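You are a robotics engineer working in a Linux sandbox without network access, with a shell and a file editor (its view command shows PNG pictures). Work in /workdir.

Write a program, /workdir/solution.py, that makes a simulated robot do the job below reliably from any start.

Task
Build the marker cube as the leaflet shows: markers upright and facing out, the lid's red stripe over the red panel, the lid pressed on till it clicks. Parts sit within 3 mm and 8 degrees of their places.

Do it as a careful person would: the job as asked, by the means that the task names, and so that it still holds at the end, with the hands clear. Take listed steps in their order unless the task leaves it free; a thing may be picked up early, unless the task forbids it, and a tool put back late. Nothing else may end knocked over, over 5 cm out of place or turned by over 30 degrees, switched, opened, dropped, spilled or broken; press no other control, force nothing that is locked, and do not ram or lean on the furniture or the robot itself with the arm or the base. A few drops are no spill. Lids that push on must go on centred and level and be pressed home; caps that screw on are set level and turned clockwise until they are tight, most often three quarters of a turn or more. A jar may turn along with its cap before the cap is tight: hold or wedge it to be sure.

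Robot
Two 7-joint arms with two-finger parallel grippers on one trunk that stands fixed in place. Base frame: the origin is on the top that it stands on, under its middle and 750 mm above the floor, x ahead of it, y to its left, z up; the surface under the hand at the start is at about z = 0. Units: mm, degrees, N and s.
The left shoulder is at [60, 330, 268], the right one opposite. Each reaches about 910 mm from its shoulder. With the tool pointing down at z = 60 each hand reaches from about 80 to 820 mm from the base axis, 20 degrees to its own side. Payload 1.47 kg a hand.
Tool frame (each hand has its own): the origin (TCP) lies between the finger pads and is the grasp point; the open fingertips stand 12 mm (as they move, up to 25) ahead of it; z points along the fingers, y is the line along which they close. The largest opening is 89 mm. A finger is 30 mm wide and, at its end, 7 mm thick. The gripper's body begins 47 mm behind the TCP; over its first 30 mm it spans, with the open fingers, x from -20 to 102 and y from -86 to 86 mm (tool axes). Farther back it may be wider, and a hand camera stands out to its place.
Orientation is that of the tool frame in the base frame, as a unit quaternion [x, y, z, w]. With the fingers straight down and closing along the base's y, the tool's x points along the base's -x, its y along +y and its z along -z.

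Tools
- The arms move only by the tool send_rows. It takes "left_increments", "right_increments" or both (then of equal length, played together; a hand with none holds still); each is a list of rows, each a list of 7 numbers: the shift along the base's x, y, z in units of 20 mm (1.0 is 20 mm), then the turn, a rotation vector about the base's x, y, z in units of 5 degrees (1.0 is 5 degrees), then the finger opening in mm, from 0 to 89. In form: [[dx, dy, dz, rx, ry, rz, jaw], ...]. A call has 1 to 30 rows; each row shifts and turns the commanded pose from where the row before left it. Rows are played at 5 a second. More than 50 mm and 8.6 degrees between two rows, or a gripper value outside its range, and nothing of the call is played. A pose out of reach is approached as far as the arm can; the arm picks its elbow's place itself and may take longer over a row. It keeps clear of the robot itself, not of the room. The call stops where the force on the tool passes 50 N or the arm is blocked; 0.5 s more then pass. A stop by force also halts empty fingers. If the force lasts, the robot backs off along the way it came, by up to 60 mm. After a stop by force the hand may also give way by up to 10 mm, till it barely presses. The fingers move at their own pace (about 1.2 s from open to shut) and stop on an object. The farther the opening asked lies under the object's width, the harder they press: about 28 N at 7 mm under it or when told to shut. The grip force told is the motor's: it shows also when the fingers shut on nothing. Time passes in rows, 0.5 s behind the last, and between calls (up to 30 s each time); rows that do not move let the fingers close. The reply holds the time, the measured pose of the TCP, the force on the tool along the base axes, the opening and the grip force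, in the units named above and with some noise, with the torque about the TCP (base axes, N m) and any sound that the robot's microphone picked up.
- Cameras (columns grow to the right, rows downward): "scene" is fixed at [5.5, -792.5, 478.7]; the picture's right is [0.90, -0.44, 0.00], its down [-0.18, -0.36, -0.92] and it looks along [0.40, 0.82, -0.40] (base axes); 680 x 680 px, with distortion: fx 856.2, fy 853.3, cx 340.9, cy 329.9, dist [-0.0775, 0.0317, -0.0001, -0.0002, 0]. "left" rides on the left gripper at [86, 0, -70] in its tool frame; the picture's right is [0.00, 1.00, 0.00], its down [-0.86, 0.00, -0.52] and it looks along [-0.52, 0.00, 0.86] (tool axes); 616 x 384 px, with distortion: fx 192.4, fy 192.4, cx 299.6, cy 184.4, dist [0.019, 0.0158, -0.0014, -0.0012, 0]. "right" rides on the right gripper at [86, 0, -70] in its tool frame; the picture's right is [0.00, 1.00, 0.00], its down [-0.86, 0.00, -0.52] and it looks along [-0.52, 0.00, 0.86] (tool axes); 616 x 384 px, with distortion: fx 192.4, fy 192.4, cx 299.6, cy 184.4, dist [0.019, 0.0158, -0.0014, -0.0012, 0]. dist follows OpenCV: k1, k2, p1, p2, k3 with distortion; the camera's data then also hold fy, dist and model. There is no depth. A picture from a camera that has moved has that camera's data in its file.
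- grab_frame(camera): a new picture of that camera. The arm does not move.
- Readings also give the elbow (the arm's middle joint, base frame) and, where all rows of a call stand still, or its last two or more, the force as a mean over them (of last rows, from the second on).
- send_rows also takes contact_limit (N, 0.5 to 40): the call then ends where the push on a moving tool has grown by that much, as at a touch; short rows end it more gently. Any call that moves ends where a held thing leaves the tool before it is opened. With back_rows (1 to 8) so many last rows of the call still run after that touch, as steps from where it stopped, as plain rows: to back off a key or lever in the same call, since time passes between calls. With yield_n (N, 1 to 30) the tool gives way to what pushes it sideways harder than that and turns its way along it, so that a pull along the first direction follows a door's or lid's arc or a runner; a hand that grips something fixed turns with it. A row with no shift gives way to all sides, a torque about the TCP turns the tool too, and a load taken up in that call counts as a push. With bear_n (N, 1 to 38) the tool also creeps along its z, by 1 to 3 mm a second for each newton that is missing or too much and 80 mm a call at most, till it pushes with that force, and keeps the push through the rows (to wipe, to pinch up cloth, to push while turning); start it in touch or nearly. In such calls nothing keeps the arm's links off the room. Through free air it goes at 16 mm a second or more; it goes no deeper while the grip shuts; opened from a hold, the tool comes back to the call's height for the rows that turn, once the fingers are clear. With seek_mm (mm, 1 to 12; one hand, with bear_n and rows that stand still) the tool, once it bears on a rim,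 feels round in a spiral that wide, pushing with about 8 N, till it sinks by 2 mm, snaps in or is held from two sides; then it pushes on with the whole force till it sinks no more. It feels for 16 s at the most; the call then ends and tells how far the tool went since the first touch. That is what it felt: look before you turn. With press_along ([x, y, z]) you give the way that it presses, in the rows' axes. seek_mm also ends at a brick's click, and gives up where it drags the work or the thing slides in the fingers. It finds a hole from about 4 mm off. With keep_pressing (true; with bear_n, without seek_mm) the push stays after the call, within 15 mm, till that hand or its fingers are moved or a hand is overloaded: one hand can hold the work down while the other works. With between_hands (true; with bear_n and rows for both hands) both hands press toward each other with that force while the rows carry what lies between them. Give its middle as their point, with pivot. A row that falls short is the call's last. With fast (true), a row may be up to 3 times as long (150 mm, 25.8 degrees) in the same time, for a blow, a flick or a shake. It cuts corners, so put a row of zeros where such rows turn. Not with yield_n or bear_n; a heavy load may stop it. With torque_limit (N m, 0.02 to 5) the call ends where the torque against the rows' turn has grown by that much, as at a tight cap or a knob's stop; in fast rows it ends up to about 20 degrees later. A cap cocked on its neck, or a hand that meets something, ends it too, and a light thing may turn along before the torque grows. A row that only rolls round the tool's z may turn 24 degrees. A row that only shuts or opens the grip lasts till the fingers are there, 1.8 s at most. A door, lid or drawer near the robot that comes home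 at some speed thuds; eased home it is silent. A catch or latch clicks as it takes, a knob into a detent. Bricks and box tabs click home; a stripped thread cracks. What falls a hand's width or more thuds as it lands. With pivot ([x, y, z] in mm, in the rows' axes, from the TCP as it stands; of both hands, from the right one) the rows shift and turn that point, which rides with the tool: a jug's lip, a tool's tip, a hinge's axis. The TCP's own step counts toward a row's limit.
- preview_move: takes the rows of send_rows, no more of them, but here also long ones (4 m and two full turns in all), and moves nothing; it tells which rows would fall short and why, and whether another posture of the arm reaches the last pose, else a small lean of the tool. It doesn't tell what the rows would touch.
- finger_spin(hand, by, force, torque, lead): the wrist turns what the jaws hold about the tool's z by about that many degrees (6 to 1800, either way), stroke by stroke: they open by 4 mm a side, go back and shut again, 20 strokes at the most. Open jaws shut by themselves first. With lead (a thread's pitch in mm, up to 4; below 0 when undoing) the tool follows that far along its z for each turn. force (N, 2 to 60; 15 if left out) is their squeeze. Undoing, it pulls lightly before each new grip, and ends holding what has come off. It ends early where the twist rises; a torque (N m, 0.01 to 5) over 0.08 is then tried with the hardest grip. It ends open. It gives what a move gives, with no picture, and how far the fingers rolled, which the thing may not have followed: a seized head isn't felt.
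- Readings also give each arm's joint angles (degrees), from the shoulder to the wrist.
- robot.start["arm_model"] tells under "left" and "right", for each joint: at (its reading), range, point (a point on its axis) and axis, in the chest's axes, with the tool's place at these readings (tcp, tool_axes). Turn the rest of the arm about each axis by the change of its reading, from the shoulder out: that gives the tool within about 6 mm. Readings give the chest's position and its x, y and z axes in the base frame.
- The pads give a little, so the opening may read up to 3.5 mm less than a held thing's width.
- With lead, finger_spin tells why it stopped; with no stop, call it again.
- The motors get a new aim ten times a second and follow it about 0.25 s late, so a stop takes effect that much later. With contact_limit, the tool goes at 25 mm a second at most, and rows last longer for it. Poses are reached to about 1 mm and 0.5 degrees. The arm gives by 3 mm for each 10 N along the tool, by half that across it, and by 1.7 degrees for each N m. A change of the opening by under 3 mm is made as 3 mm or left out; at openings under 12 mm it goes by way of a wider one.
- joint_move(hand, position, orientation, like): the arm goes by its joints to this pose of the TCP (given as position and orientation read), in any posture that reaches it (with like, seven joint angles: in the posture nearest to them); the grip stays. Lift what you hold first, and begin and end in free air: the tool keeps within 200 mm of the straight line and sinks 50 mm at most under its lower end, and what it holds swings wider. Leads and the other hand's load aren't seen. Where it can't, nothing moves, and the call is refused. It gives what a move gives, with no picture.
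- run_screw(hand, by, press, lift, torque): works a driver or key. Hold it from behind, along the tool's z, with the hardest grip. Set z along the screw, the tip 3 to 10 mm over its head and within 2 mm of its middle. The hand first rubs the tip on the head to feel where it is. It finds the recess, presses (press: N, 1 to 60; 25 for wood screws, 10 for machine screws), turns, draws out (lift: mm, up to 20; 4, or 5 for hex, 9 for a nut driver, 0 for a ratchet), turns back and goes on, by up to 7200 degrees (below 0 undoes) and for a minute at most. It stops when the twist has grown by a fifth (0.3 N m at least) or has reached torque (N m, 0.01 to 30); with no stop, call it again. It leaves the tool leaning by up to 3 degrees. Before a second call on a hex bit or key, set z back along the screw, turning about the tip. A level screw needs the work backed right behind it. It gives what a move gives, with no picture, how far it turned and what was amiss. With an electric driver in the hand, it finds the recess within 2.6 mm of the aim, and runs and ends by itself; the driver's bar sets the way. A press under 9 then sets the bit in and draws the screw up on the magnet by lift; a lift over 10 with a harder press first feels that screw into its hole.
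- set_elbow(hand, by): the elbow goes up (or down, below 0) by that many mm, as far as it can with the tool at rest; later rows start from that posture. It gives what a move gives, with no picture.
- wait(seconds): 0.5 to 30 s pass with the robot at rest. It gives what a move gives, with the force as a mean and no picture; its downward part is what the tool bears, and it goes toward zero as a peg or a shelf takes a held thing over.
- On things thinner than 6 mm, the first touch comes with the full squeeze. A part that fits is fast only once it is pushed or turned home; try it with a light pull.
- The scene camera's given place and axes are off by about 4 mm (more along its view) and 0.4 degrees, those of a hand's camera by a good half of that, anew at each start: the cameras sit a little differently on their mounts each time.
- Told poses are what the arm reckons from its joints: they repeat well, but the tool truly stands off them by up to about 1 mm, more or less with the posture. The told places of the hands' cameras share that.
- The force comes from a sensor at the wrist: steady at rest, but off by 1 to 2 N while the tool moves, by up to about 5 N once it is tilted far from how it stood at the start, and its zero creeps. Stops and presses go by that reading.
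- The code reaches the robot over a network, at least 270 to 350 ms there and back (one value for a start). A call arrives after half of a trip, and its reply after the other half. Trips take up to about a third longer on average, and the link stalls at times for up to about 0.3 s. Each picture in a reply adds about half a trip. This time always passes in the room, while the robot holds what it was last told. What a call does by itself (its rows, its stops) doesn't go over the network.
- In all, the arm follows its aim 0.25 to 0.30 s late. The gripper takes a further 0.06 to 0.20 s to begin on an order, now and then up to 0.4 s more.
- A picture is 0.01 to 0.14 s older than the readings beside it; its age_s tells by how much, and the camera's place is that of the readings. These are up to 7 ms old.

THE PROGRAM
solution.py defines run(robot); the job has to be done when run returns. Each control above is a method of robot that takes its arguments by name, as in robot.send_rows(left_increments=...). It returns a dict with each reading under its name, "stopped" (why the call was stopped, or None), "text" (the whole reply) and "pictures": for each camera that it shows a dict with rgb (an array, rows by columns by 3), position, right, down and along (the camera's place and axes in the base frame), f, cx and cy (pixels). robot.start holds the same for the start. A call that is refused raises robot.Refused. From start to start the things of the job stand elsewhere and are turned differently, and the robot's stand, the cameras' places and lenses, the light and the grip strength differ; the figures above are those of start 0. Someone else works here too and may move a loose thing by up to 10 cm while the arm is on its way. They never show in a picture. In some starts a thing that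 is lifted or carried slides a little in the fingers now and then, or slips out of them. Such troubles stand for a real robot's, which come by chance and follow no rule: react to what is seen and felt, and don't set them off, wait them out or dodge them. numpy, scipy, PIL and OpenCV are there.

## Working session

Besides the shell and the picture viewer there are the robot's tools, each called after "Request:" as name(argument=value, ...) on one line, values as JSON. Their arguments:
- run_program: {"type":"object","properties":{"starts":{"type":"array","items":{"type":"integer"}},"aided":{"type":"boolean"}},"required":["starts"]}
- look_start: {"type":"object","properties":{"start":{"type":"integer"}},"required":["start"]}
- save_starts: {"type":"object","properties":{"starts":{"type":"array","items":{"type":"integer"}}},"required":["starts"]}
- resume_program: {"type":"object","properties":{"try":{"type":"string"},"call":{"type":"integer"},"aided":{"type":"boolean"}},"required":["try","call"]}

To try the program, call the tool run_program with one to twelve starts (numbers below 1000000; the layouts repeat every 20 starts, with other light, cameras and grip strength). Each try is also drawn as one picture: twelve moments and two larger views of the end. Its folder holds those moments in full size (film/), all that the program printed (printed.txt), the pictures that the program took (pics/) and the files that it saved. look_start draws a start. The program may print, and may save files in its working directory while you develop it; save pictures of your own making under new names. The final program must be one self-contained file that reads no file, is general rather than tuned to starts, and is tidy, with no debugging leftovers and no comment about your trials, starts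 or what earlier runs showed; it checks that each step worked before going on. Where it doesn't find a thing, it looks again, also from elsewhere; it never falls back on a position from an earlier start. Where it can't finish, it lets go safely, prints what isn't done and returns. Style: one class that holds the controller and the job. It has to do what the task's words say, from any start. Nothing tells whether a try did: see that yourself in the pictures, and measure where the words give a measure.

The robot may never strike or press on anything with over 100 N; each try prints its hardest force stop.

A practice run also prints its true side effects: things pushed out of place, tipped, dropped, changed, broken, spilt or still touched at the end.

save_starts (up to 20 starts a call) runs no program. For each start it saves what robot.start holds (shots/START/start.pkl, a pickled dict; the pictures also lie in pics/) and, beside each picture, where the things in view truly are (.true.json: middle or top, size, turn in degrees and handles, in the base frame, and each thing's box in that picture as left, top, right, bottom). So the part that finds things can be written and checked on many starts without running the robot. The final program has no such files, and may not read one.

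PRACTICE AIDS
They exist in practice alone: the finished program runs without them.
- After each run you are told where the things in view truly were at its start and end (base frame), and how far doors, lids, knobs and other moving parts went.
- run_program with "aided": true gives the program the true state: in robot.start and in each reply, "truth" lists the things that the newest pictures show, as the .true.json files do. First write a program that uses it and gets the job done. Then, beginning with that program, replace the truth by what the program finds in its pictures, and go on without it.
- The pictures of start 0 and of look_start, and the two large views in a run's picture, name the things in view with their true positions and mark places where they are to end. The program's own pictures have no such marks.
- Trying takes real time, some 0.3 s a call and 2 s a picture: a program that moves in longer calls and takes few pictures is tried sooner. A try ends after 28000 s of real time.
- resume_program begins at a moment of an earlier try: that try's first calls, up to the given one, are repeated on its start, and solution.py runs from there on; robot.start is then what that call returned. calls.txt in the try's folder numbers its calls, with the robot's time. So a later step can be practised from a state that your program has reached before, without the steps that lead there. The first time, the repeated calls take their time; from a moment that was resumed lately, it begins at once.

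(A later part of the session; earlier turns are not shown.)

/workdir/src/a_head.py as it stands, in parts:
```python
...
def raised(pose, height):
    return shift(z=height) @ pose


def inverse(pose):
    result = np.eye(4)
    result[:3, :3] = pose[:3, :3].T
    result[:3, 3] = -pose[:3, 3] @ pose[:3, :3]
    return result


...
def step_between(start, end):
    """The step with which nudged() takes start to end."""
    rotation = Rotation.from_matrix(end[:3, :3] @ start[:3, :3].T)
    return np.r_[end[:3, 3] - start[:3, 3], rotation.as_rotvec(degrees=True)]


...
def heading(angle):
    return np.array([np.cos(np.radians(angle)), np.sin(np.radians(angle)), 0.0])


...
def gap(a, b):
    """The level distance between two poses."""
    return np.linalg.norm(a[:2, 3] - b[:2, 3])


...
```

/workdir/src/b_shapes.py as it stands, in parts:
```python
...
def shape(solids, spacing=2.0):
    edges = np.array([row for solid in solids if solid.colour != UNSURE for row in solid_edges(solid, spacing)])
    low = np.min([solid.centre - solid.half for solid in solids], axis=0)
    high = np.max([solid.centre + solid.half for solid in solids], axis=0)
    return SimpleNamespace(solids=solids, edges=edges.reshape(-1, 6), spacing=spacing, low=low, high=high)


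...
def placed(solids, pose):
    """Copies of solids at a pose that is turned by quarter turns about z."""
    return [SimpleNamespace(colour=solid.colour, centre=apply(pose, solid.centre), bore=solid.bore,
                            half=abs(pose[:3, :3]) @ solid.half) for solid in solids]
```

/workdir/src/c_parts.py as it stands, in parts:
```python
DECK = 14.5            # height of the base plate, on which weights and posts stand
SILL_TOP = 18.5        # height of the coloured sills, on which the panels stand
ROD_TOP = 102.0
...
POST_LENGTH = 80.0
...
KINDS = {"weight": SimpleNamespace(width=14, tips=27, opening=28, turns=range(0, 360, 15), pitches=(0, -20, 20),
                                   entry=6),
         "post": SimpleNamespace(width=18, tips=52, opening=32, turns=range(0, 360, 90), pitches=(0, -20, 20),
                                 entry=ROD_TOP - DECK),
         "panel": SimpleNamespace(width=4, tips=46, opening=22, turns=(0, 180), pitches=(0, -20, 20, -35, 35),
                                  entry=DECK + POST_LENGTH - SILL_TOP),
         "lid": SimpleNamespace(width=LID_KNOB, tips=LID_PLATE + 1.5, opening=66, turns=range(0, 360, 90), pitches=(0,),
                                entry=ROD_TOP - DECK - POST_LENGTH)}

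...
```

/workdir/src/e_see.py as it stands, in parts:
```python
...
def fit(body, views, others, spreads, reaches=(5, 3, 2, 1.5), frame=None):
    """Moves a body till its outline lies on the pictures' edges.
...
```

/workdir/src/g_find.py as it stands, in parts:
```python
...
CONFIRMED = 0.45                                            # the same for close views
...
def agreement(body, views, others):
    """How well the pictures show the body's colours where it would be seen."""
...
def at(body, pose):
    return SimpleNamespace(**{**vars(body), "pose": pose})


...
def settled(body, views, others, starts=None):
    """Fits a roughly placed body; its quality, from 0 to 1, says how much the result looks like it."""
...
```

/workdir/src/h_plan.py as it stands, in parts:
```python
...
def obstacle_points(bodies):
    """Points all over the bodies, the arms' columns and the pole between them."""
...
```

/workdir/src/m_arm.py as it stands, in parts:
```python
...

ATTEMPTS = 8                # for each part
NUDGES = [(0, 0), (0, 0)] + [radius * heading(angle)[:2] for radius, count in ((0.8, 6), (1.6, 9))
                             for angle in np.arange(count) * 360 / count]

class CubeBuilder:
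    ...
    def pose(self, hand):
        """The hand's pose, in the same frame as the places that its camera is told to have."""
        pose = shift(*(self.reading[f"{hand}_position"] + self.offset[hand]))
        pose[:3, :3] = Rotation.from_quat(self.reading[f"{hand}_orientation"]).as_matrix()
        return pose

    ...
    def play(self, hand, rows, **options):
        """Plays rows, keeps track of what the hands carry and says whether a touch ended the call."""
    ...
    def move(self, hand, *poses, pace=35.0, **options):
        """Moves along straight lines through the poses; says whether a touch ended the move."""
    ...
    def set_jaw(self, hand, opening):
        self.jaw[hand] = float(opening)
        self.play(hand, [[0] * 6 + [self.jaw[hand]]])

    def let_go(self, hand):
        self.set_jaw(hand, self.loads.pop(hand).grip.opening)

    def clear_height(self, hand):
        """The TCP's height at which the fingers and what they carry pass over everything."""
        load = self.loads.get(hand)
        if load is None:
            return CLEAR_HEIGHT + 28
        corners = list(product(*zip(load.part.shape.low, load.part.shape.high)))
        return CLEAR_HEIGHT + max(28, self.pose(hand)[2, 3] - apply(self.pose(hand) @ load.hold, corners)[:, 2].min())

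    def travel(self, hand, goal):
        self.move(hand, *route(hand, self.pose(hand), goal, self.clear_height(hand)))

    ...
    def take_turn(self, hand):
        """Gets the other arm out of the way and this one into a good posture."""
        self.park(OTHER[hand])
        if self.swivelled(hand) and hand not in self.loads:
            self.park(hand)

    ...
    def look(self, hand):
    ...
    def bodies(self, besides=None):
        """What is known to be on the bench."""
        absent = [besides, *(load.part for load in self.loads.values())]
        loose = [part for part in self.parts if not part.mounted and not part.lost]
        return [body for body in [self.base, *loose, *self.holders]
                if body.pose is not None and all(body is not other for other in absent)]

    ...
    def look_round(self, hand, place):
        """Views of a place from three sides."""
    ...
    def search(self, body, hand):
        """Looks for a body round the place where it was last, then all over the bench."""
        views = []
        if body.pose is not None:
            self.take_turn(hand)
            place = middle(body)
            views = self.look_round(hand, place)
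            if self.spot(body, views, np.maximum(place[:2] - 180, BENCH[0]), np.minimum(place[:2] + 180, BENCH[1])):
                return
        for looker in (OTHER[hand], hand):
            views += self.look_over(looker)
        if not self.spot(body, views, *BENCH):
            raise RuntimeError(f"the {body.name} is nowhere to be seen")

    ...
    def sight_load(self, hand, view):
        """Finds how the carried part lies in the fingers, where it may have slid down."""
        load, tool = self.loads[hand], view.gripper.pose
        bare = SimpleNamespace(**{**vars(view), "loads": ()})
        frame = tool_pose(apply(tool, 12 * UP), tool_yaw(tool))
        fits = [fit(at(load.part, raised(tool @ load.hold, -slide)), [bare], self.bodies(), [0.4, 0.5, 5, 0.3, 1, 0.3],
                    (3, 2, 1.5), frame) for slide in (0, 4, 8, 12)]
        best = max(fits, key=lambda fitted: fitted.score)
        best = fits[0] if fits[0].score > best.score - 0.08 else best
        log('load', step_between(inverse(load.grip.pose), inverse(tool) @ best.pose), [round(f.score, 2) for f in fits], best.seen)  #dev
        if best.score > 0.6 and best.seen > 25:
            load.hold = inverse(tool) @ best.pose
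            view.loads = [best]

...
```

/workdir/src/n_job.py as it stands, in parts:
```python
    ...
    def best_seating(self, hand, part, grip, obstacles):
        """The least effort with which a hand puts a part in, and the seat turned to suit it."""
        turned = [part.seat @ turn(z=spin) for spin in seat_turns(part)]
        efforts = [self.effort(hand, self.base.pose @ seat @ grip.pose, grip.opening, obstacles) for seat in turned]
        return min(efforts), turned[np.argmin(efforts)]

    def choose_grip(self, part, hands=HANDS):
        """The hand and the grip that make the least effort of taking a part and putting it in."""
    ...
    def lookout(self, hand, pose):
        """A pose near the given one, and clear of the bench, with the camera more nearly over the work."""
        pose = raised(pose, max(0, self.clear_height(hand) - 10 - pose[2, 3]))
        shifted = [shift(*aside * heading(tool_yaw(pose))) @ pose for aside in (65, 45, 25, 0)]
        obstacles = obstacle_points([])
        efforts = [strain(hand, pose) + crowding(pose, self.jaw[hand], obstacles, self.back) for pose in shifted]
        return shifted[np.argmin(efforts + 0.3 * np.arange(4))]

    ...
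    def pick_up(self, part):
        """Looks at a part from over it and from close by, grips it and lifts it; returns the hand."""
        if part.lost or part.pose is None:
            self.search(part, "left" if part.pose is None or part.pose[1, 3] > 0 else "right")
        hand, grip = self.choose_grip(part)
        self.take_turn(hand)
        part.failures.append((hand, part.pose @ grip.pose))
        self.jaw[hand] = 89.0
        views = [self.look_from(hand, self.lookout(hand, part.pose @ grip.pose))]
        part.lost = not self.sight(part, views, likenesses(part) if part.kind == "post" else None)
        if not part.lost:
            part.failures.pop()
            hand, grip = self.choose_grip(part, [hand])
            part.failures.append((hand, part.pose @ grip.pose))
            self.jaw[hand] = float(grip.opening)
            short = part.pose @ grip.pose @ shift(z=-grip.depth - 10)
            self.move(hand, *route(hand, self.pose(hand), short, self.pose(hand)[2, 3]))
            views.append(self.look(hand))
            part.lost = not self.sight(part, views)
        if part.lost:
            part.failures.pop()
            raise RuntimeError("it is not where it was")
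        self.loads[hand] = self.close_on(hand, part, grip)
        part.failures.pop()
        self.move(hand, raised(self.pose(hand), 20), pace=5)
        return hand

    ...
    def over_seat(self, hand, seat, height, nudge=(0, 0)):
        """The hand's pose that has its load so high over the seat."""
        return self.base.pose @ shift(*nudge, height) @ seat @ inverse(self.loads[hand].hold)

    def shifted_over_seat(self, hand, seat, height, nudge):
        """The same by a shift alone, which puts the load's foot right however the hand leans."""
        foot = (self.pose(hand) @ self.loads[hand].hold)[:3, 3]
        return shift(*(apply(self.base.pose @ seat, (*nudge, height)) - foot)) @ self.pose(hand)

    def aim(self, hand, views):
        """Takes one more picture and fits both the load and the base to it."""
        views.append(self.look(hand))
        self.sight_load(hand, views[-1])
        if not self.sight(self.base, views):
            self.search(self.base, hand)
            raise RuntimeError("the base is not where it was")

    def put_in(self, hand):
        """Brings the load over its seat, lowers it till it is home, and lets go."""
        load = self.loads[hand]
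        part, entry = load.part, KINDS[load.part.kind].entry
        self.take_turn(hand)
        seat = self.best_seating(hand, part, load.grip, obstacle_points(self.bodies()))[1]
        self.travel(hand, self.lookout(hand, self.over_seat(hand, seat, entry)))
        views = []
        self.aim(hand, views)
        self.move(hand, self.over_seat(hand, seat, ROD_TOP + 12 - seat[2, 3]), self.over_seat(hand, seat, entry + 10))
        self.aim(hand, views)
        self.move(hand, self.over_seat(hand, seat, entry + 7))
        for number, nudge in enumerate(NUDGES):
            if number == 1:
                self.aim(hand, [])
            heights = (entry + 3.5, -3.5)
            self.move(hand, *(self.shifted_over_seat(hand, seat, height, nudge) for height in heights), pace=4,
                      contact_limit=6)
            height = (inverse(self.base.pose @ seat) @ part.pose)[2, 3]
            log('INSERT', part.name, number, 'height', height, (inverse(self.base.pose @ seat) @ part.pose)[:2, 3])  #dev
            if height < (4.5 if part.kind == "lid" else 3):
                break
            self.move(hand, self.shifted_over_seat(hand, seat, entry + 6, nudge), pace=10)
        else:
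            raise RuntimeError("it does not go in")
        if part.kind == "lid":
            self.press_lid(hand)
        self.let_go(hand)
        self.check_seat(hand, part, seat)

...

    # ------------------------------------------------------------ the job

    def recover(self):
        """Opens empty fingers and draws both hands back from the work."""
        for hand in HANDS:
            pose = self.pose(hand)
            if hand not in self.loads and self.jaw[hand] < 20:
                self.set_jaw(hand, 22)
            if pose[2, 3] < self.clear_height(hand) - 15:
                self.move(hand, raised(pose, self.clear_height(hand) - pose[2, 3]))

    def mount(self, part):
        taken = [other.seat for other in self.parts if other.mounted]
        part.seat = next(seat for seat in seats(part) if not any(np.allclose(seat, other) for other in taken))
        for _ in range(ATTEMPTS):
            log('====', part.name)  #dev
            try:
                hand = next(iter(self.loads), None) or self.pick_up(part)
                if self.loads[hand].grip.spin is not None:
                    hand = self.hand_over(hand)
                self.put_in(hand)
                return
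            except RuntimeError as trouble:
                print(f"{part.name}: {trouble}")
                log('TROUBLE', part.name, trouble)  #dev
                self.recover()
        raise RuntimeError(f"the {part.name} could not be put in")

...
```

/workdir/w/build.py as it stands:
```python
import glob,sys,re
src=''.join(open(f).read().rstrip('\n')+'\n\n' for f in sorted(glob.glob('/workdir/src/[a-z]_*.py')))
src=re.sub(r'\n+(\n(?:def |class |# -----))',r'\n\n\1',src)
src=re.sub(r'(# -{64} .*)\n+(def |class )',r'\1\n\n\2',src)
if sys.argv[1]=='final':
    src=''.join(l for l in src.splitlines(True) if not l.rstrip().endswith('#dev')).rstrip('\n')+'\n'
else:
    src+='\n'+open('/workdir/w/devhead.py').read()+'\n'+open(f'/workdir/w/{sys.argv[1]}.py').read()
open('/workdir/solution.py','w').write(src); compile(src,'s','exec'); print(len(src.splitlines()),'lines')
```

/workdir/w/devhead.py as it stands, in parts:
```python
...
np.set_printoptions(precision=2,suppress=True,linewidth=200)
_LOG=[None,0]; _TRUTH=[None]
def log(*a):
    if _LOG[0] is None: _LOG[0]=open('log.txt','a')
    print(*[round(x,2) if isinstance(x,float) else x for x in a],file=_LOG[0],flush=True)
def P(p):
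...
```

View /tmp/a.png

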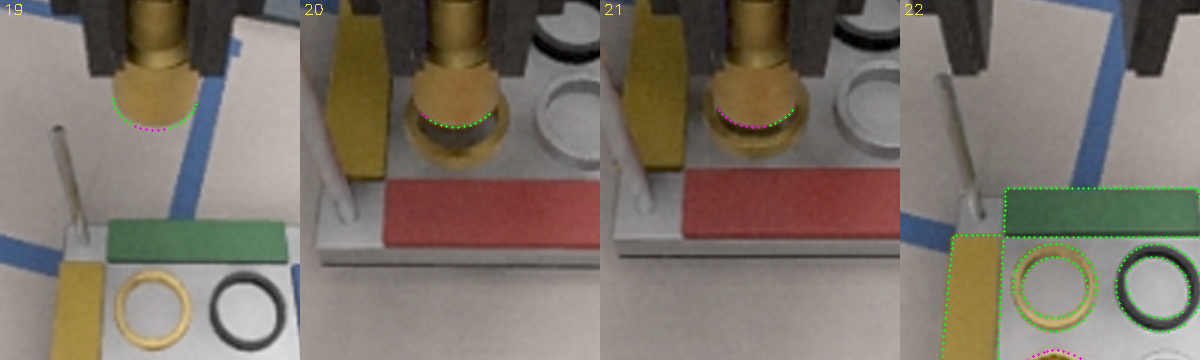

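```bash
cd /workdir && python - <<'EOF'
import re
p='src/n_job.py'; s=open(p).read()
a=s.index('    def put_in(self, hand):'); b=s.index('    # ------------------------------------------------------------ the job')
new='''    def height_over(self, part, seat):
        return (inverse(self.base.pose @ seat) @ part.pose)[2, 3]

    def lower(self, hand, seat):
        """Lowers the load till it touches; while it rests on an edge, tries again a little to the side."""
        part = self.loads[hand].part
        kind = KINDS[part.kind]
        for nudge in NUDGES:
            self.move(hand, *(self.shifted_over_seat(hand, seat, height, nudge) for height in (kind.entry + 3.5, -3.5)),
                      pace=4, contact_limit=6)
            log('INSERT', part.name, np.round(nudge, 1), 'height', self.height_over(part, seat), (inverse(self.base.pose @ seat) @ part.pose)[:2, 3])  #dev
            if part.kind == "weight" and self.height_over(part, seat) > kind.home:
                self.press(hand, bear_n=6, seek_mm=3)
                log('SEEK', part.name, 'height', self.height_over(part, seat), (inverse(self.base.pose @ seat) @ part.pose)[:2, 3])  #dev
                return self.height_over(part, seat) < kind.home
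            if self.height_over(part, seat) < kind.entry / 2 + kind.home:
                return self.height_over(part, seat) < kind.home
            self.move(hand, self.shifted_over_seat(hand, seat, kind.entry + 6, nudge), pace=10)
        return False

    def put_in(self, hand):
        """Brings the load over its seat, lowers it till it is home, and lets go."""
        load = self.loads[hand]
        part, entry = load.part, KINDS[load.part.kind].entry
        self.take_turn(hand)
        seat = self.best_seating(hand, part, load.grip, obstacle_points(self.bodies()))[1]
        self.travel(hand, self.lookout(hand, self.over_seat(hand, seat, entry)))
        views = []
        self.aim(hand, views)
        self.move(hand, self.over_seat(hand, seat, ROD_TOP + 12 - seat[2, 3]), self.over_seat(hand, seat, entry + 10))
        self.aim(hand, views)
        self.move(hand, self.over_seat(hand, seat, entry + 7))
        if not self.lower(hand, seat):
            raise RuntimeError("it does not go in")
        if part.kind == "lid":
            self.press_lid(hand)
        self.let_go(hand)
        part.pose, part.lost = self.base.pose @ seat, True
        self.lift(hand)
        if not self.seated(part, [self.look(hand)]):
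            raise RuntimeError("it is not seen in its seat")

    def press_lid(self, hand):
        for force in (30, 38):
            self.press(hand, 3, bear_n=force)
            if self.reading.get("heard"):
                return
        raise RuntimeError("it does not click")

    def seated(self, part, views):
        """Whether the views show a part in its seat; if so, it counts as a piece of the base from now on."""
        others = [body for body in self.bodies(self.base) if body is not part]
        whole = at(self.base, self.base.pose)
        whole.shape = shape(self.base.shape.solids + placed(part.shape.solids, part.seat))
        whole = settled(whole, views, others)
        others.append(at(self.base, whole.pose))
        expected = at(part, whole.pose @ part.seat)
        fitted = fit(expected, views, others, [1, 1, 4, 1, 1, 4], (4, 2.5, 1.5))
        error = step_between(expected.pose, fitted.pose)
        amiss = fitted.seen > 20 and (fitted.score < 0.4 or np.linalg.norm(error[:3]) > 3)
        log('check', part.name, 'whole', whole.quality, step_between(self.base.pose, whole.pose).round(1), 'part', agreement(expected, views, others), fitted.score, fitted.seen, error)  #dev
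        if whole.quality > CONFIRMED and agreement(expected, views, others) > 0.5 and not amiss:
            self.base.pose, self.base.shape, part.mounted = whole.pose, whole.shape, True
        return part.mounted

'''
s=s[:a]+new+s[b:]
s=s.replace('''            pose = self.pose(hand)
            if hand not in self.loads and self.jaw[hand] < 20:
                self.set_jaw(hand, 22)
            if pose[2, 3] < self.clear_height(hand) - 15:
                self.move(hand, raised(pose, self.clear_height(hand) - pose[2, 3]))
''','''            if hand not in self.loads and self.jaw[hand] < 20:
                self.set_jaw(hand, 22)
            self.lift(hand)
''')
s=s.replace('''            try:
                hand = next(iter(self.loads), None) or self.pick_up(part)
''','''            try:
                if part.lost or part.pose is None:
                    self.search(part, "left" if part.pose is None or part.pose[1, 3] > 0 else "right")
                if part.mounted:
                    return
                hand = next(iter(self.loads), None) or self.pick_up(part)
''')
s=s.replace('''        if part.lost or part.pose is None:
            self.search(part, "left" if part.pose is None or part.pose[1, 3] > 0 else "right")
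        hand, grip = self.choose_grip(part)
''','''        hand, grip = self.choose_grip(part)
''')
open(p,'w').write(s)

p='src/m_arm.py'; s=open(p).read()
s=s.replace('''    def let_go(self, hand):''','''    def press(self, hand, rows=1, **options):
        self.play(hand, [[0] * 6 + [self.jaw[hand]]] * rows, **options)

    def let_go(self, hand):''')
s=s.replace('''    def travel(self, hand, goal):''','''    def lift(self, hand):
        missing = self.clear_height(hand) - self.pose(hand)[2, 3]
        if missing > 5:
            self.move(hand, raised(self.pose(hand), missing), pace=20)

    def travel(self, hand, goal):''')
s=s.replace('''            views = self.look_round(hand, place)
''','''            views = self.look_round(hand, place)
            if body is not self.base and gap(body.pose, self.base.pose) < 90 and self.seated(body, views):
                return
''')
s=s.replace("best.seen > 25","best.seen >= 12")
s=s.replace('''NUDGES = [(0, 0), (0, 0)] + [radius * heading(angle)[:2] for radius, count in ((0.8, 6), (1.6, 9))
                             for angle in np.arange(count) * 360 / count]''','''NUDGES = [(0, 0), (0, 0), *(1.0 * heading(angle)[:2] for angle in (0, 180, 90, 270))]''')
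open(p,'w').write(s)

p='src/c_parts.py'; s=open(p).read()
s=s.replace("entry=6)","entry=6, home=2.5)").replace("entry=ROD_TOP - DECK),","entry=ROD_TOP - DECK, home=2),").replace("entry=DECK + POST_LENGTH - SILL_TOP)","entry=DECK + POST_LENGTH - SILL_TOP, home=3)").replace("entry=ROD_TOP - DECK - POST_LENGTH)","entry=ROD_TOP - DECK - POST_LENGTH, home=3.5)")
open(p,'w').write(s)
EOF
grep -n "INSERT\|snap\|heard" runs/007_start1/log.txt | cut -c1-200 | head -30; grep -n -B6 -A3 snap runs/007_start1/log.txt | cut -c1-200 | head -30
```

```text
43:INSERT brass weight [ 0.39  0.87 -4.11 -0.13  0.34  0.1 ] None
77:INSERT brass weight [-0.34  0.03 -3.18  0.11 -0.03 -0.25] None
111:INSERT steel weight [-0.14 -0.15  6.22 -0.01 -0.02  0.09] stopped in row 3 (left hand): the force on the tool changed by as much as was asked; the commanded pose now lies on the row's line, as far
145:INSERT corner post [ 0.85 -0.07 -0.22 -0.34 -0.09  0.17] None
179:INSERT corner post [ 0.36 -0.13  2.37 -0.23  0.02 -0.18] stopped in row 24 (left hand): the force on the tool changed by as much as was asked; the commanded pose now lies on the row's line, as far
213:INSERT corner post [ 1.33  0.47 -0.51  0.12 -0.13  0.12] stopped in row 24 (left hand): the force on the tool changed by as much as was asked; the commanded pose now lies on the row's line, as far
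235:  mv149 l t243 [173.9 -31.  191.7] y-178 e [ 2.   1.4  0.3 -0.   0.  -0.5] F [0.3 0.2 0.3] o 8.6 0.1 J [-3, -42, 66, 136, 40, 70, 42]  stopped in row 16 (left hand): the held thing left the tool; 
247:INSERT corner post [-0.46 -0.12 -3.03  0.1   0.03  0.18] None
292:INSERT yellow panel [-0.42  0.6   1.2   0.23 -0.03  0.03] stopped in row 21 (right hand): the force on the tool changed by as much as was asked; the commanded pose now lies on the row's line, as f
326:INSERT green panel [-0.15  0.17 -0.45  0.12  0.17  0.08] stopped in row 21 (right hand): the force on the tool changed by as much as was asked; the commanded pose now lies on the row's line, as fa
360:INSERT blue panel [ 0.4  -0.14  0.37  0.11  0.08 -0.09] stopped in row 21 (right hand): the force on the tool changed by as much as was asked; the commanded pose now lies on the row's line, as far
394:INSERT red panel [ 0.19 -0.29  1.01 -0.13 -0.1   0.21] stopped in row 21 (right hand): the force on the tool changed by as much as was asked; the commanded pose now lies on the row's line, as far 
428:INSERT lid [-0.76  0.07  8.82 -0.07  0.08  0.21] stopped in row 2 (right hand): the force on the tool changed by as much as was asked; the commanded pose now lies on the row's line, as far along a
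429:  mv271 r t468 [283.  -71.5 135. ] y-87 e [-0.1  0.7 -2.1  0.1  0.4  0. ] F [-12.5  -6.1  26.9] o 47.9 25.3 J [1, -24, 48, 150, 24, 50, -62] {'bear_n': 30}  ('heard', 'snap')
444:heard: snap
423-base1 (283.88 -72.87 0.87 y92.4 t0.0) 0.7 422
424-base2 (283.88 -72.87 0.87 y92.4 t0.0) 0.7 422
425-  mv268 r t464 [283.4 -72.4 139.1] y-87 e [-0.5 -0.1  0.3  0.1  0.2  0.2] F [-1.2  1.7 -0.3] o 47.9 25.1 J [1, -25, 47, 150, 24, 51, -63]  
426-  view 114 right
427-  mv270 r t466 [283.1 -72.2 137.1] y-87 e [-0.8  0.1 11.8 -0.1  0.1  0.2] F [-2.9  1.6  0.3] o 47.9 24.5 J [1, -25, 48, 150, 24, 50, -62] {'contact_limit': 6} stopped in row 2 (right hand): the fo
428-INSERT lid [-0.76  0.07  8.82 -0.07  0.08  0.21] stopped in row 2 (right hand): the force on the tool changed by as much as was asked; the commanded pose now lies on the row's line, as far along a
429:  mv271 r t468 [283.  -71.5 135. ] y-87 e [-0.1  0.7 -2.1  0.1  0.4  0. ] F [-12.5  -6.1  26.9] o 47.9 25.3 J [1, -24, 48, 150, 24, 50, -62] {'bear_n': 30}  ('heard', 'snap')
430--11.4, 139.0, -7.7, 81.3, -96.0]
431-left_elbow: [-91.8, 344.1, 523.9]
432-right_position: [283.0, -71.5, 135.0]
--
438-right_grasp_force: 25.3
439-right_joint angles: [1.2, -24.4, 47.7, 149.7, 24.0, 50.0, -62.4]
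440-right_elbow: [-29.0, -293.0, 550.0]
441-right joints allow a turn about the tool's z of: [260.0, -120.0]
442-chest position: [0.1, -0.2, 267.9]
443-chest axes: [[1.0, 0.0, 0.0003], [0.0, 1.0, -0.0001], [-0.0003, 0.0001, 1.0]]
444:heard: snap
445-  view 115 right
446-  mv273 r t471 [282.8 -71.7 135. ] y-87 e [0. 0. 0. 0. 0. 0.] F [ 0.4  0.2 -0.6] o 66.2 0.0 J [2, -24, 48, 150, 24, 50, -62] grip 
447-  mv274 r t472 [283.8 -73.  168.9] y-87 e [  1.   -1.3 -11.1   0.   -0.5  -0. ] F [ 0.1  0.4 -0.7] o 66.2 0.1 J [3, -29, 44, 147, 24, 57, -63]  
```

```bash
cd /workdir && python - <<'EOF'
p='src/n_job.py'; s=open(p).read()
s=s.replace('''            if self.height_over(part, seat) < kind.entry / 2 + kind.home:
''','''            if self.height_over(part, seat) < max(kind.home, kind.entry - 20):
''')
open(p,'w').write(s)
p='src/c_parts.py'; s=open(p).read()
s=s.replace("home=3.5)","home=4.5)")
open(p,'w').write(s)
p='w/devhead.py'; s=open(p).read()
s=s.replace("    print(*[round","    _print(*[round").replace("_LOG=[None,0]","_print=print\ndef print(*a): log('PRINT',*a)\n_LOG=[None,0]")
open(p,'w').write(s)
EOF
cat > w/sum.py <<'EOF'
import sys,glob,re
for d in sorted(glob.glob(f'/workdir/runs/{sys.argv[1]}*')):
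    try: L=open(d+'/log.txt').read().split('\n')
    except FileNotFoundError: print(d,'no log'); continue
    o=[]; view=0; call=0; ins=0; seek=''; pr=''
    for l in L:
        if l.startswith('  view'): view=int(l.split()[1])
        m=re.match(r'  mv(\d+)',l)
        if m: call=int(m.group(1))
        if l.startswith('TROUBLE'): o.append('\n   c%d v%d %s'%(call,view,l[8:]))
        if l.startswith('INSERT'): ins+=1
        if l.startswith('SEEK'): seek+='s'
        if l.startswith('PRINT'): pr=l[6:130]
        if l.startswith('check'):
            q=re.search(r'whole (\S+) .* part (\S+) (\S+) (\S+)',l).groups()
            o.append(' %s%s%s%s'%(l[6:8],'#%d'%ins if ins>1 else '',seek,'(q%s/%s/%s/%s)'%q if float(q[0])<.6 or float(q[1])<.65 or (float(q[2])<.6 and int(q[3])>20) else '')); ins=0; seek=''
        if l.startswith('spot') and 'None' in l: o.append(' [%s]'%l)
        if l.startswith('calibrate') and float(l.split()[-1])<.93: o.append(' [cal %s]'%l.split()[-1])
    print(d.split('/')[-1],'c%d v%d'%(call,view),''.join(o),'=>',pr)
EOF
sed -i 's/^ATTEMPTS = 8 /ATTEMPTS = 4 /' src/m_arm.py; python w/build.py full
```

```text
1373 lines
```

Request:
run_program(starts=[201,203,204,206,208,219], aided=true)

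```text
start 201: the program ran to its end; ended at 638 s after 276 calls; force stops 0; side effects: none; picture: runs/015_start201/film.png
truly, at the start (base frame, mm): cube base middle [283.0, -71.0, 51.0], turned 93.0 degrees; brass weight middle [354.0, 236.0, 28.0], turned -71.0 degrees; brass weight middle [319.0, 295.0, 28.0], turned -126.0 degrees; steel weight middle [226.0, 175.0, 28.0], turned -67.0 degrees; corner post middle [400.0, 374.0, 48.0], turned -90.0 degrees; corner post middle [400.0, 318.0, 48.0], turned -90.0 degrees; corner post middle [400.0, 262.0, 48.0], turned -90.0 degrees; corner post middle [400.0, 206.0, 48.0], turned -90.0 degrees; red marker panel middle [370.0, -358.0, 45.0], turned -90.0 degrees; blue marker panel middle [260.0, -358.0, 45.0], turned -90.0 degrees; green marker panel middle [425.0, -358.0, 45.0], turned -90.0 degrees; yellow marker panel middle [315.0, -358.0, 45.0], turned -90.0 degrees; cube lid middle [308.0, -215.0, 19.0], turned -19.0 degrees; kitting board middle [340.0, -290.0, 11.0], turned -90.0 degrees; violet test lamp middle [486.0, -536.0, 42.0], turned 142.0 degrees; leaflet middle [575.0, 0.0, 133.0], turned -90.0 degrees
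truly, at the end (base frame, mm): cube base middle [282.0, -70.0, 51.0], turned 93.0 degrees; brass weight middle [300.0, -87.0, 34.0], turned -133.0 degrees; brass weight middle [264.0, -89.0, 34.0], turned 93.0 degrees; steel weight middle [262.0, -53.0, 34.0], turned -53.0 degrees; corner post middle [330.0, -113.0, 54.0], turned -86.0 degrees; corner post middle [238.0, -118.0, 54.0], turned -86.0 degrees; corner post middle [325.0, -21.0, 54.0], turned -88.0 degrees; corner post middle [233.0, -26.0, 54.0], turned -89.0 degrees; blue marker panel middle [280.0, -24.0, 56.0], turned -177.0 degrees; green marker panel middle [235.0, -71.0, 56.0], turned -87.0 degrees; cube lid middle [282.0, -70.0, 105.0], turned 93.0 degrees; grey lead middle [126.0, -644.0, 11.0]; test lamp switch middle [467.0, -561.0, 30.0], turned to 7.0 degrees (shut -7.0, open 7.0); violet test lamp middle [486.0, -536.0, 42.0], turned 142.0 degrees; grey plug middle [28.0, -620.0, 15.0], turned -90.0 degrees; yellow lead middle [125.0, -738.0, 11.0]
truly, parts that move: test lamp switch turns from -7 (shut) to 7 (open) degrees: 7 at the start, 7 to 7 on the way, 7 at the end; table scale tare button slides from 0 (shut) to 2 (open) mm: -0 at the start, -0 to -0 on the way, -0 at the end

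start 203: the program ran to its end; ended at 291 s after 114 calls; force stops 0; side effects: mc weight2 is still touched; picture: runs/015_start203/film.png
truly, at the start (base frame, mm): cube base middle [320.0, 174.0, 51.0], turned -82.0 degrees; brass weight middle [373.0, 306.0, 20.0], turned -104.0 degrees; brass weight middle [325.0, 586.0, 11.0], turned -176.0 degrees; steel weight middle [214.0, 394.0, 28.0], turned 132.0 degrees; corner post middle [350.0, 524.0, 48.0], turned -90.0 degrees; corner post middle [350.0, 468.0, 48.0], turned -90.0 degrees; corner post middle [350.0, 412.0, 48.0], turned -90.0 degrees; corner post middle [350.0, 356.0, 48.0], turned -90.0 degrees; red marker panel middle [320.0, -208.0, 45.0], turned -90.0 degrees; blue marker panel middle [210.0, -208.0, 45.0], turned -90.0 degrees; green marker panel middle [375.0, -208.0, 45.0], turned -90.0 degrees; yellow marker panel middle [265.0, -208.0, 45.0], turned -90.0 degrees; cube lid middle [301.0, -5.0, 17.0], turned -117.0 degrees; leaflet middle [525.0, 150.0, 133.0], turned -90.0 degrees; kitting board middle [290.0, 440.0, 10.0], turned -90.0 degrees; small white box middle [481.0, 551.0, 34.0], turned -90.0 degrees
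truly, at the end (base frame, mm): cube base middle [319.0, 174.0, 51.0], turned -81.0 degrees; brass weight middle [334.0, 195.0, 34.0], turned -34.0 degrees; brass weight middle [298.0, 189.0, 34.0], turned 34.0 degrees; steel weight middle [128.0, 282.0, 20.0], turned 120.0 degrees; corner post middle [350.0, 524.0, 48.0], turned -90.0 degrees; corner post middle [350.0, 468.0, 48.0], turned -90.0 degrees; corner post middle [350.0, 412.0, 48.0], turned -90.0 degrees; corner post middle [350.0, 356.0, 48.0], turned -90.0 degrees; red marker panel middle [320.0, -208.0, 45.0], turned -90.0 degrees; blue marker panel middle [210.0, -208.0, 45.0], turned -90.0 degrees; green marker panel middle [375.0, -208.0, 45.0], turned -90.0 degrees; yellow marker panel middle [265.0, -208.0, 45.0], turned -90.0 degrees; cube lid middle [301.0, -5.0, 17.0], turned -117.0 degrees; tracker power switch middle [445.0, -550.0, 51.0], turned to -7.0 degrees (shut -7.0, open 7.0); kitting board middle [290.0, 440.0, 10.0], turned -90.0 degrees; log key middle [445.0, -600.0, 48.0], slid to -0.0 (shut 0.0, open 5.0)
truly, parts that move: tracker power switch turns from -7 (shut) to 7 (open) degrees: -7 at the start, -7 to -7 on the way, -7 at the end; log key slides from 0 (shut) to 5 (open) mm: -0 at the start, -0 to -0 on the way, -0 at the end; test lamp switch turns from -7 (shut) to 7 (open) degrees: 7 at the start, 7 to 7 on the way, 7 at the end; calibration key slides from 0 (shut) to 5 (open) mm: -0 at the start, -0 to -0 on the way, -0 at the end

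start 204: the program crashed; ended at 299 s after 131 calls; force stops 0; side effects: none; picture: runs/015_start204/film.png
truly, at the start (base frame, mm): cube base middle [375.0, 35.0, 51.0], turned 14.0 degrees; brass weight middle [363.0, 352.0, 28.0], turned -11.0 degrees; brass weight middle [464.0, 473.0, 20.0], turned 40.0 degrees; steel weight middle [198.0, 227.0, 11.0], turned -92.0 degrees; corner post middle [400.0, 424.0, 48.0], turned -90.0 degrees; corner post middle [400.0, 368.0, 48.0], turned -90.0 degrees; corner post middle [400.0, 312.0, 48.0], turned -90.0 degrees; corner post middle [400.0, 256.0, 48.0], turned -90.0 degrees; red marker panel middle [370.0, -308.0, 45.0], turned -90.0 degrees; blue marker panel middle [260.0, -308.0, 45.0], turned -90.0 degrees; green marker panel middle [425.0, -308.0, 45.0], turned -90.0 degrees; yellow marker panel middle [315.0, -308.0, 45.0], turned -90.0 degrees; cube lid middle [363.0, -138.0, 19.0], turned 40.0 degrees; kitting board middle [340.0, -240.0, 11.0], turned -90.0 degrees; leaflet middle [575.0, 50.0, 133.0], turned -90.0 degrees; kitting board middle [340.0, 340.0, 10.0], turned -90.0 degrees
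truly, at the end (base frame, mm): cube base middle [375.0, 35.0, 51.0], turned 14.0 degrees; brass weight middle [362.0, 12.0, 34.0], turned -77.0 degrees; brass weight middle [354.0, 47.0, 34.0], turned -7.0 degrees; steel weight middle [198.0, 227.0, 11.0], turned -92.0 degrees; corner post middle [400.0, 424.0, 48.0], turned -90.0 degrees; corner post middle [400.0, 368.0, 48.0], turned -90.0 degrees; corner post middle [400.0, 312.0, 48.0], turned -90.0 degrees; corner post middle [400.0, 256.0, 48.0], turned -90.0 degrees; red marker panel middle [370.0, -308.0, 45.0], turned -90.0 degrees; green marker panel middle [425.0, -308.0, 45.0], turned -90.0 degrees; cube lid middle [363.0, -138.0, 19.0], turned 40.0 degrees; kitting board middle [340.0, 340.0, 10.0], turned -90.0 degrees; table scale tare button middle [244.0, 720.0, 19.0], slid to -0.0 (shut 0.0, open 2.0); leaflet middle [575.0, 50.0, 133.0], turned -90.0 degrees; small white box middle [531.0, 451.0, 34.0], turned -90.0 degrees; table scale middle [330.0, 775.0, 9.0], turned -90.0 degrees
truly, parts that move: table scale tare button slides from 0 (shut) to 2 (open) mm: -0 at the start, -0 to -0 on the way, -0 at the end; test lamp switch turns from -7 (shut) to 7 (open) degrees: 7 at the start, 7 to 7 on the way, 7 at the end
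Traceback (most recent call last):
  File "solution.py", line 1373, in run
    CubeBuilder(Counting(robot)).build()
    ~~~~~~~~~~~~~~~~~~~~~~~~~~~~~~~~~~^^
  File "solution.py", line 1335, in build
    self.park(hand)
    ~~~~~~~~~^^^^^^
  File "solution.py", line 961, in park
    self.travel(hand, PARKED[hand])
    ~~~~~~~~~~~^^^^^^^^^^^^^^^^^^^^
  File "solution.py", line 945, in travel
    self.move(hand, *route(hand, self.pose(hand), goal, self.clear_height(hand)))
    ~~~~~~~~~^^^^^^^^^^^^^^^^^^^^^^^^^^^^^^^^^^^^^^^^^^^^^^^^^^^^^^^^^^^^^^^^^^^^
  File "solution.py", line 918, in move
    raise RuntimeError(f"the {hand} arm fell short")
RuntimeError: the right arm fell short

start 206: the program ran to its end; ended at 679 s after 294 calls; force stops 0; side effects: none; picture: runs/015_start206/film.png
truly, at the start (base frame, mm): cube base middle [318.0, 156.0, 51.0], turned 124.0 degrees; brass weight middle [254.0, 310.0, 28.0], turned 68.0 degrees; brass weight middle [246.0, 444.0, 28.0], turned -108.0 degrees; steel weight middle [162.0, 296.0, 28.0], turned -102.0 degrees; corner post middle [345.0, 480.0, 48.0], turned -93.0 degrees; corner post middle [342.0, 424.0, 48.0], turned -93.0 degrees; corner post middle [339.0, 368.0, 48.0], turned -93.0 degrees; corner post middle [336.0, 312.0, 48.0], turned -93.0 degrees; red marker panel middle [320.0, -258.0, 45.0], turned -90.0 degrees; green marker panel middle [375.0, -258.0, 45.0], turned -90.0 degrees; yellow marker panel middle [265.0, -258.0, 45.0], turned -90.0 degrees; cube lid middle [317.0, -74.0, 19.0], turned -40.0 degrees; leaflet middle [525.0, 100.0, 133.0], turned -90.0 degrees; small white box middle [481.0, 501.0, 34.0], turned -90.0 degrees; mailer box lid middle [740.0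, 3.0, 75.0], turned to -0.0 degrees (shut 0.0, open 125.0); kitting board middle [281.0, 399.0, 10.0], turned -93.0 degrees
truly, at the end (base frame, mm): cube base middle [318.0, 156.0, 51.0], turned 124.0 degrees; corner post middle [254.0, 169.0, 54.0], turned -145.0 degrees; corner post middle [330.0, 220.0, 54.0], turned -53.0 degrees; corner post middle [382.0, 143.0, 54.0], turned -56.0 degrees; blue marker panel middle [292.0, 194.0, 56.0], turned -146.0 degrees; cube lid middle [318.0, 156.0, 105.0], turned 124.0 degrees; tracker power switch middle [445.0, -600.0, 51.0], turned to -7.0 degrees (shut -7.0, open 7.0); test lamp switch middle [417.0, -461.0, 30.0], turned to 7.0 degrees (shut -7.0, open 7.0); kitting board middle [281.0, 399.0, 10.0], turned -93.0 degrees; log key middle [445.0, -650.0, 48.0], slid to -0.0 (shut 0.0, open 5.0); grey lead middle [76.0, -544.0, 11.0]; violet test lamp middle [436.0, -436.0, 42.0], turned 142.0 degrees; small white box middle [481.0, 501.0, 34.0], turned -90.0 degrees; yellow lead middle [75.0, -638.0, 11.0]; calibration key middle [445.0, -700.0, 48.0], slid to -0.0 (shut 0.0, open 5.0); record key middle [445.0, -750.0, 48.0], slid to -0.0 (shut 0.0, open 5.0)
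truly, parts that move: mailer box lid turns from 0 (shut) to 125 (open) degrees: -0 at the start, -0 to -0 on the way, -0 at the end; tracker power switch turns from -7 (shut) to 7 (open) degrees: -7 at the start, -7 to -7 on the way, -7 at the end; test lamp switch turns from -7 (shut) to 7 (open) degrees: 7 at the start, 7 to 7 on the way, 7 at the end; table scale tare button slides from 0 (shut) to 2 (open) mm: -0 at the start, -0 to -0 on the way, -0 at the end; log key slides from 0 (shut) to 5 (open) mm: -0 at the start, -0 to -0 on the way, -0 at the end; calibration key slides from 0 (shut) to 5 (open) mm: -0 at the start, -0 to -0 on the way, -0 at the end; record key slides from 0 (shut) to 5 (open) mm: -0 at the start, -0 to -0 on the way, -0 at the end

start 208: the program ran to its end; ended at 224 s after 87 calls; force stops 0; side effects: none; picture: runs/015_start208/film.png
truly, at the start (base frame, mm): cube base middle [331.0, 71.0, 51.0], turned -25.0 degrees; brass weight middle [363.0, 312.0, 28.0], turned -3.0 degrees; brass weight middle [297.0, 483.0, 11.0], turned 179.0 degrees; steel weight middle [268.0, 330.0, 28.0], turned -56.0 degrees; corner post middle [400.0, 424.0, 48.0], turned -90.0 degrees; corner post middle [400.0, 368.0, 48.0], turned -90.0 degrees; corner post middle [400.0, 312.0, 48.0], turned -90.0 degrees; corner post middle [400.0, 256.0, 48.0], turned -90.0 degrees; red marker panel middle [370.0, -308.0, 45.0], turned -90.0 degrees; blue marker panel middle [260.0, -308.0, 45.0], turned -90.0 degrees; green marker panel middle [425.0, -308.0, 45.0], turned -90.0 degrees; yellow marker panel middle [315.0, -308.0, 45.0], turned -90.0 degrees; cube lid middle [316.0, -175.0, 19.0], turned 104.0 degrees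; leaflet middle [575.0, 50.0, 133.0], turned -90.0 degrees; kitting board middle [340.0, -240.0, 11.0], turned -90.0 degrees; kitting board middle [340.0, 340.0, 10.0], turned -90.0 degrees
truly, at the end (base frame, mm): cube base middle [331.0, 71.0, 51.0], turned -25.0 degrees; brass weight middle [363.0, 312.0, 28.0], turned -3.0 degrees; brass weight middle [297.0, 483.0, 11.0], turned 179.0 degrees; steel weight middle [268.0, 330.0, 28.0], turned -56.0 degrees; corner post middle [400.0, 424.0, 48.0], turned -90.0 degrees; corner post middle [400.0, 368.0, 48.0], turned -90.0 degrees; corner post middle [400.0, 312.0, 48.0], turned -90.0 degrees; corner post middle [400.0, 256.0, 48.0], turned -90.0 degrees; red marker panel middle [370.0, -308.0, 45.0], turned -90.0 degrees; blue marker panel middle [260.0, -308.0, 45.0], turned -90.0 degrees; green marker panel middle [425.0, -308.0, 45.0], turned -90.0 degrees; yellow marker panel middle [315.0, -308.0, 45.0], turned -90.0 degrees; cube lid middle [316.0, -175.0, 19.0], turned 104.0 degrees; grey lead middle [126.0, -594.0, 11.0]; test lamp switch middle [467.0, -511.0, 30.0], turned to 7.0 degrees (shut -7.0, open 7.0); yellow lead middle [125.0, -688.0, 11.0]
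truly, parts that move: table scale tare button slides from 0 (shut) to 2 (open) mm: -0 at the start, -0 to -0 on the way, -0 at the end; test lamp switch turns from -7 (shut) to 7 (open) degrees: 7 at the start, 7 to 7 on the way, 7 at the end; tracker power switch turns from -7 (shut) to 7 (open) degrees: -7 at the start, -7 to -7 on the way, -7 at the end

start 219: the program ran to its end; ended at 628 s after 278 calls; force stops 0; side effects: mc blue is still touched; picture: runs/015_start219/film.png
truly, at the start (base frame, mm): cube base middle [314.0, -26.0, 51.0], turned 94.0 degrees; brass weight middle [310.0, 249.0, 28.0], turned -164.0 degrees; brass weight middle [267.0, 361.0, 28.0], turned 89.0 degrees; steel weight middle [197.0, 196.0, 28.0], turned -16.0 degrees; corner post middle [348.0, 391.0, 48.0], turned -90.0 degrees; corner post middle [348.0, 335.0, 48.0], turned -90.0 degrees; corner post middle [348.0, 279.0, 48.0], turned -90.0 degrees; corner post middle [348.0, 223.0, 48.0], turned -90.0 degrees; red marker panel middle [320.0, -358.0, 45.0], turned -90.0 degrees; blue marker panel middle [210.0, -358.0, 45.0], turned -90.0 degrees; green marker panel middle [375.0, -358.0, 45.0], turned -90.0 degrees; yellow marker panel middle [265.0, -358.0, 45.0], turned -90.0 degrees; cube lid middle [256.0, -231.0, 19.0], turned 116.0 degrees; leaflet middle [525.0, 0.0, 133.0], turned -90.0 degrees; kitting board middle [290.0, -290.0, 11.0], turned -90.0 degrees; kitting board middle [288.0, 307.0, 10.0], turned -90.0 degrees
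truly, at the end (base frame, mm): cube base middle [314.0, -26.0, 51.0], turned 94.0 degrees; brass weight middle [333.0, -43.0, 34.0], turned 105.0 degrees; brass weight middle [297.0, -46.0, 34.0], turned -80.0 degrees; steel weight middle [294.0, -10.0, 34.0], turned -34.0 degrees; corner post middle [363.0, -69.0, 54.0], turned -86.0 degrees; corner post middle [271.0, -75.0, 54.0], turned -87.0 degrees; corner post middle [357.0, 23.0, 54.0], turned -85.0 degrees; corner post middle [264.0, 16.0, 54.0], turned -86.0 degrees; red marker panel middle [320.0, -358.0, 45.0], turned -90.0 degrees; blue marker panel middle [255.0, -520.0, 286.0], turned 60.0 degrees; green marker panel middle [268.0, -29.0, 56.0], turned -86.0 degrees; yellow marker panel middle [317.0, -72.0, 56.0], turned 4.0 degrees; cube lid middle [256.0, -231.0, 19.0], turned 116.0 degrees; test lamp switch middle [417.0, -561.0, 30.0], turned to 7.0 degrees (shut -7.0, open 7.0); violet test lamp middle [436.0, -536.0, 42.0], turned 142.0 degrees; table scale middle [280.0, 725.0, 9.0], turned -90.0 degrees
truly, parts that move: test lamp switch turns from -7 (shut) to 7 (open) degrees: 7 at the start, 7 to 7 on the way, 7 at the end; mailer box lid turns from 0 (shut) to 125 (open) degrees: -0 at the start, -0 to -0 on the way, -0 at the end; table scale tare button slides from 0 (shut) to 2 (open) mm: -0 at the start, -0 to -0 on the way, -0 at the end
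```

```bash
cd /workdir; python w/sum.py 015
```

```text
015_start201 c276 v81  brs br sts co co co
   c146 v46 corner post it is not seen in its seat co(q0.8/0.64/0.97/69) co ye gr bl re
   c267 v78 lid the right arm fell short li#4 => The marker cube is built.
015_start203 c114 v33  brs brs
   c101 v30 steel weight it slipped out of the fingers
   c110 v33 steel weight the right arm fell short
   c111 v33 steel weight the right arm fell short
   c112 v33 steel weight the right arm fell short => Stopped: the steel weight could not be put in. Not in place: steel weight, corner post, corner post, corner post, corner pos
015_start204 c131 v47 
   c41 v17 brass weight it is not where it was [spot brass weight None] [spot brass weight None]
   c66 v28 brass weight the brass weight is nowhere to be seen br
   c93 v38 brass weight it is not where it was brs
   c123 v47 steel weight the right arm fell short
   c125 v47 steel weight the right arm fell short
   c127 v47 steel weight the right arm fell short
   c129 v47 steel weight the right arm fell short => Stopped: the steel weight could not be put in. Not in place: steel weight, corner post, corner post, corner post, corner pos
015_start206 c294 v90  br brs st co
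   c110 v36 corner post it is not seen in its seat co(q0.78/0.59/1.0/67) co
   c133 v44 corner post it is not seen in its seat co(q0.75/0.6/0.99/85) co#2
   c158 v52 corner post it is not seen in its seat co(q0.73/0.63/0.94/68) co
   c181 v60 corner post it is not seen in its seat co ye gr bl#3 re
   c284 v87 lid the left arm fell short li => The marker cube is built.
015_start208 c87 v32  [spot base None]
   c64 v26 brass weight the fingers met something on their way to it
   c71 v28 brass weight the fingers met something on their way to it
   c78 v30 brass weight the fingers met something on their way to it
   c85 v32 brass weight the fingers met something on their way to it => Stopped: the brass weight could not be put in. Not in place: brass weight, brass weight, steel weight, corner post, corner p
015_start219 c278 v84  brs
   c66 v23 brass weight it slipped out of the fingers br st co co#2
   c159 v50 corner post it does not go in co#2
   c168 v53 corner post it is not seen in its seat co(q0.82/0.63/1.0/64) co
   c207 v65 yellow panel it does not go in
   c214 v67 yellow panel it does not go in ye#3 gr
   c245 v76 blue panel the left arm fell short
   c262 v80 blue panel it does not go in
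   c269 v82 blue panel it does not go in
   c276 v84 blue panel it does not go in => Stopped: the blue panel could not be put in. Not in place: blue panel, red panel, lid
```

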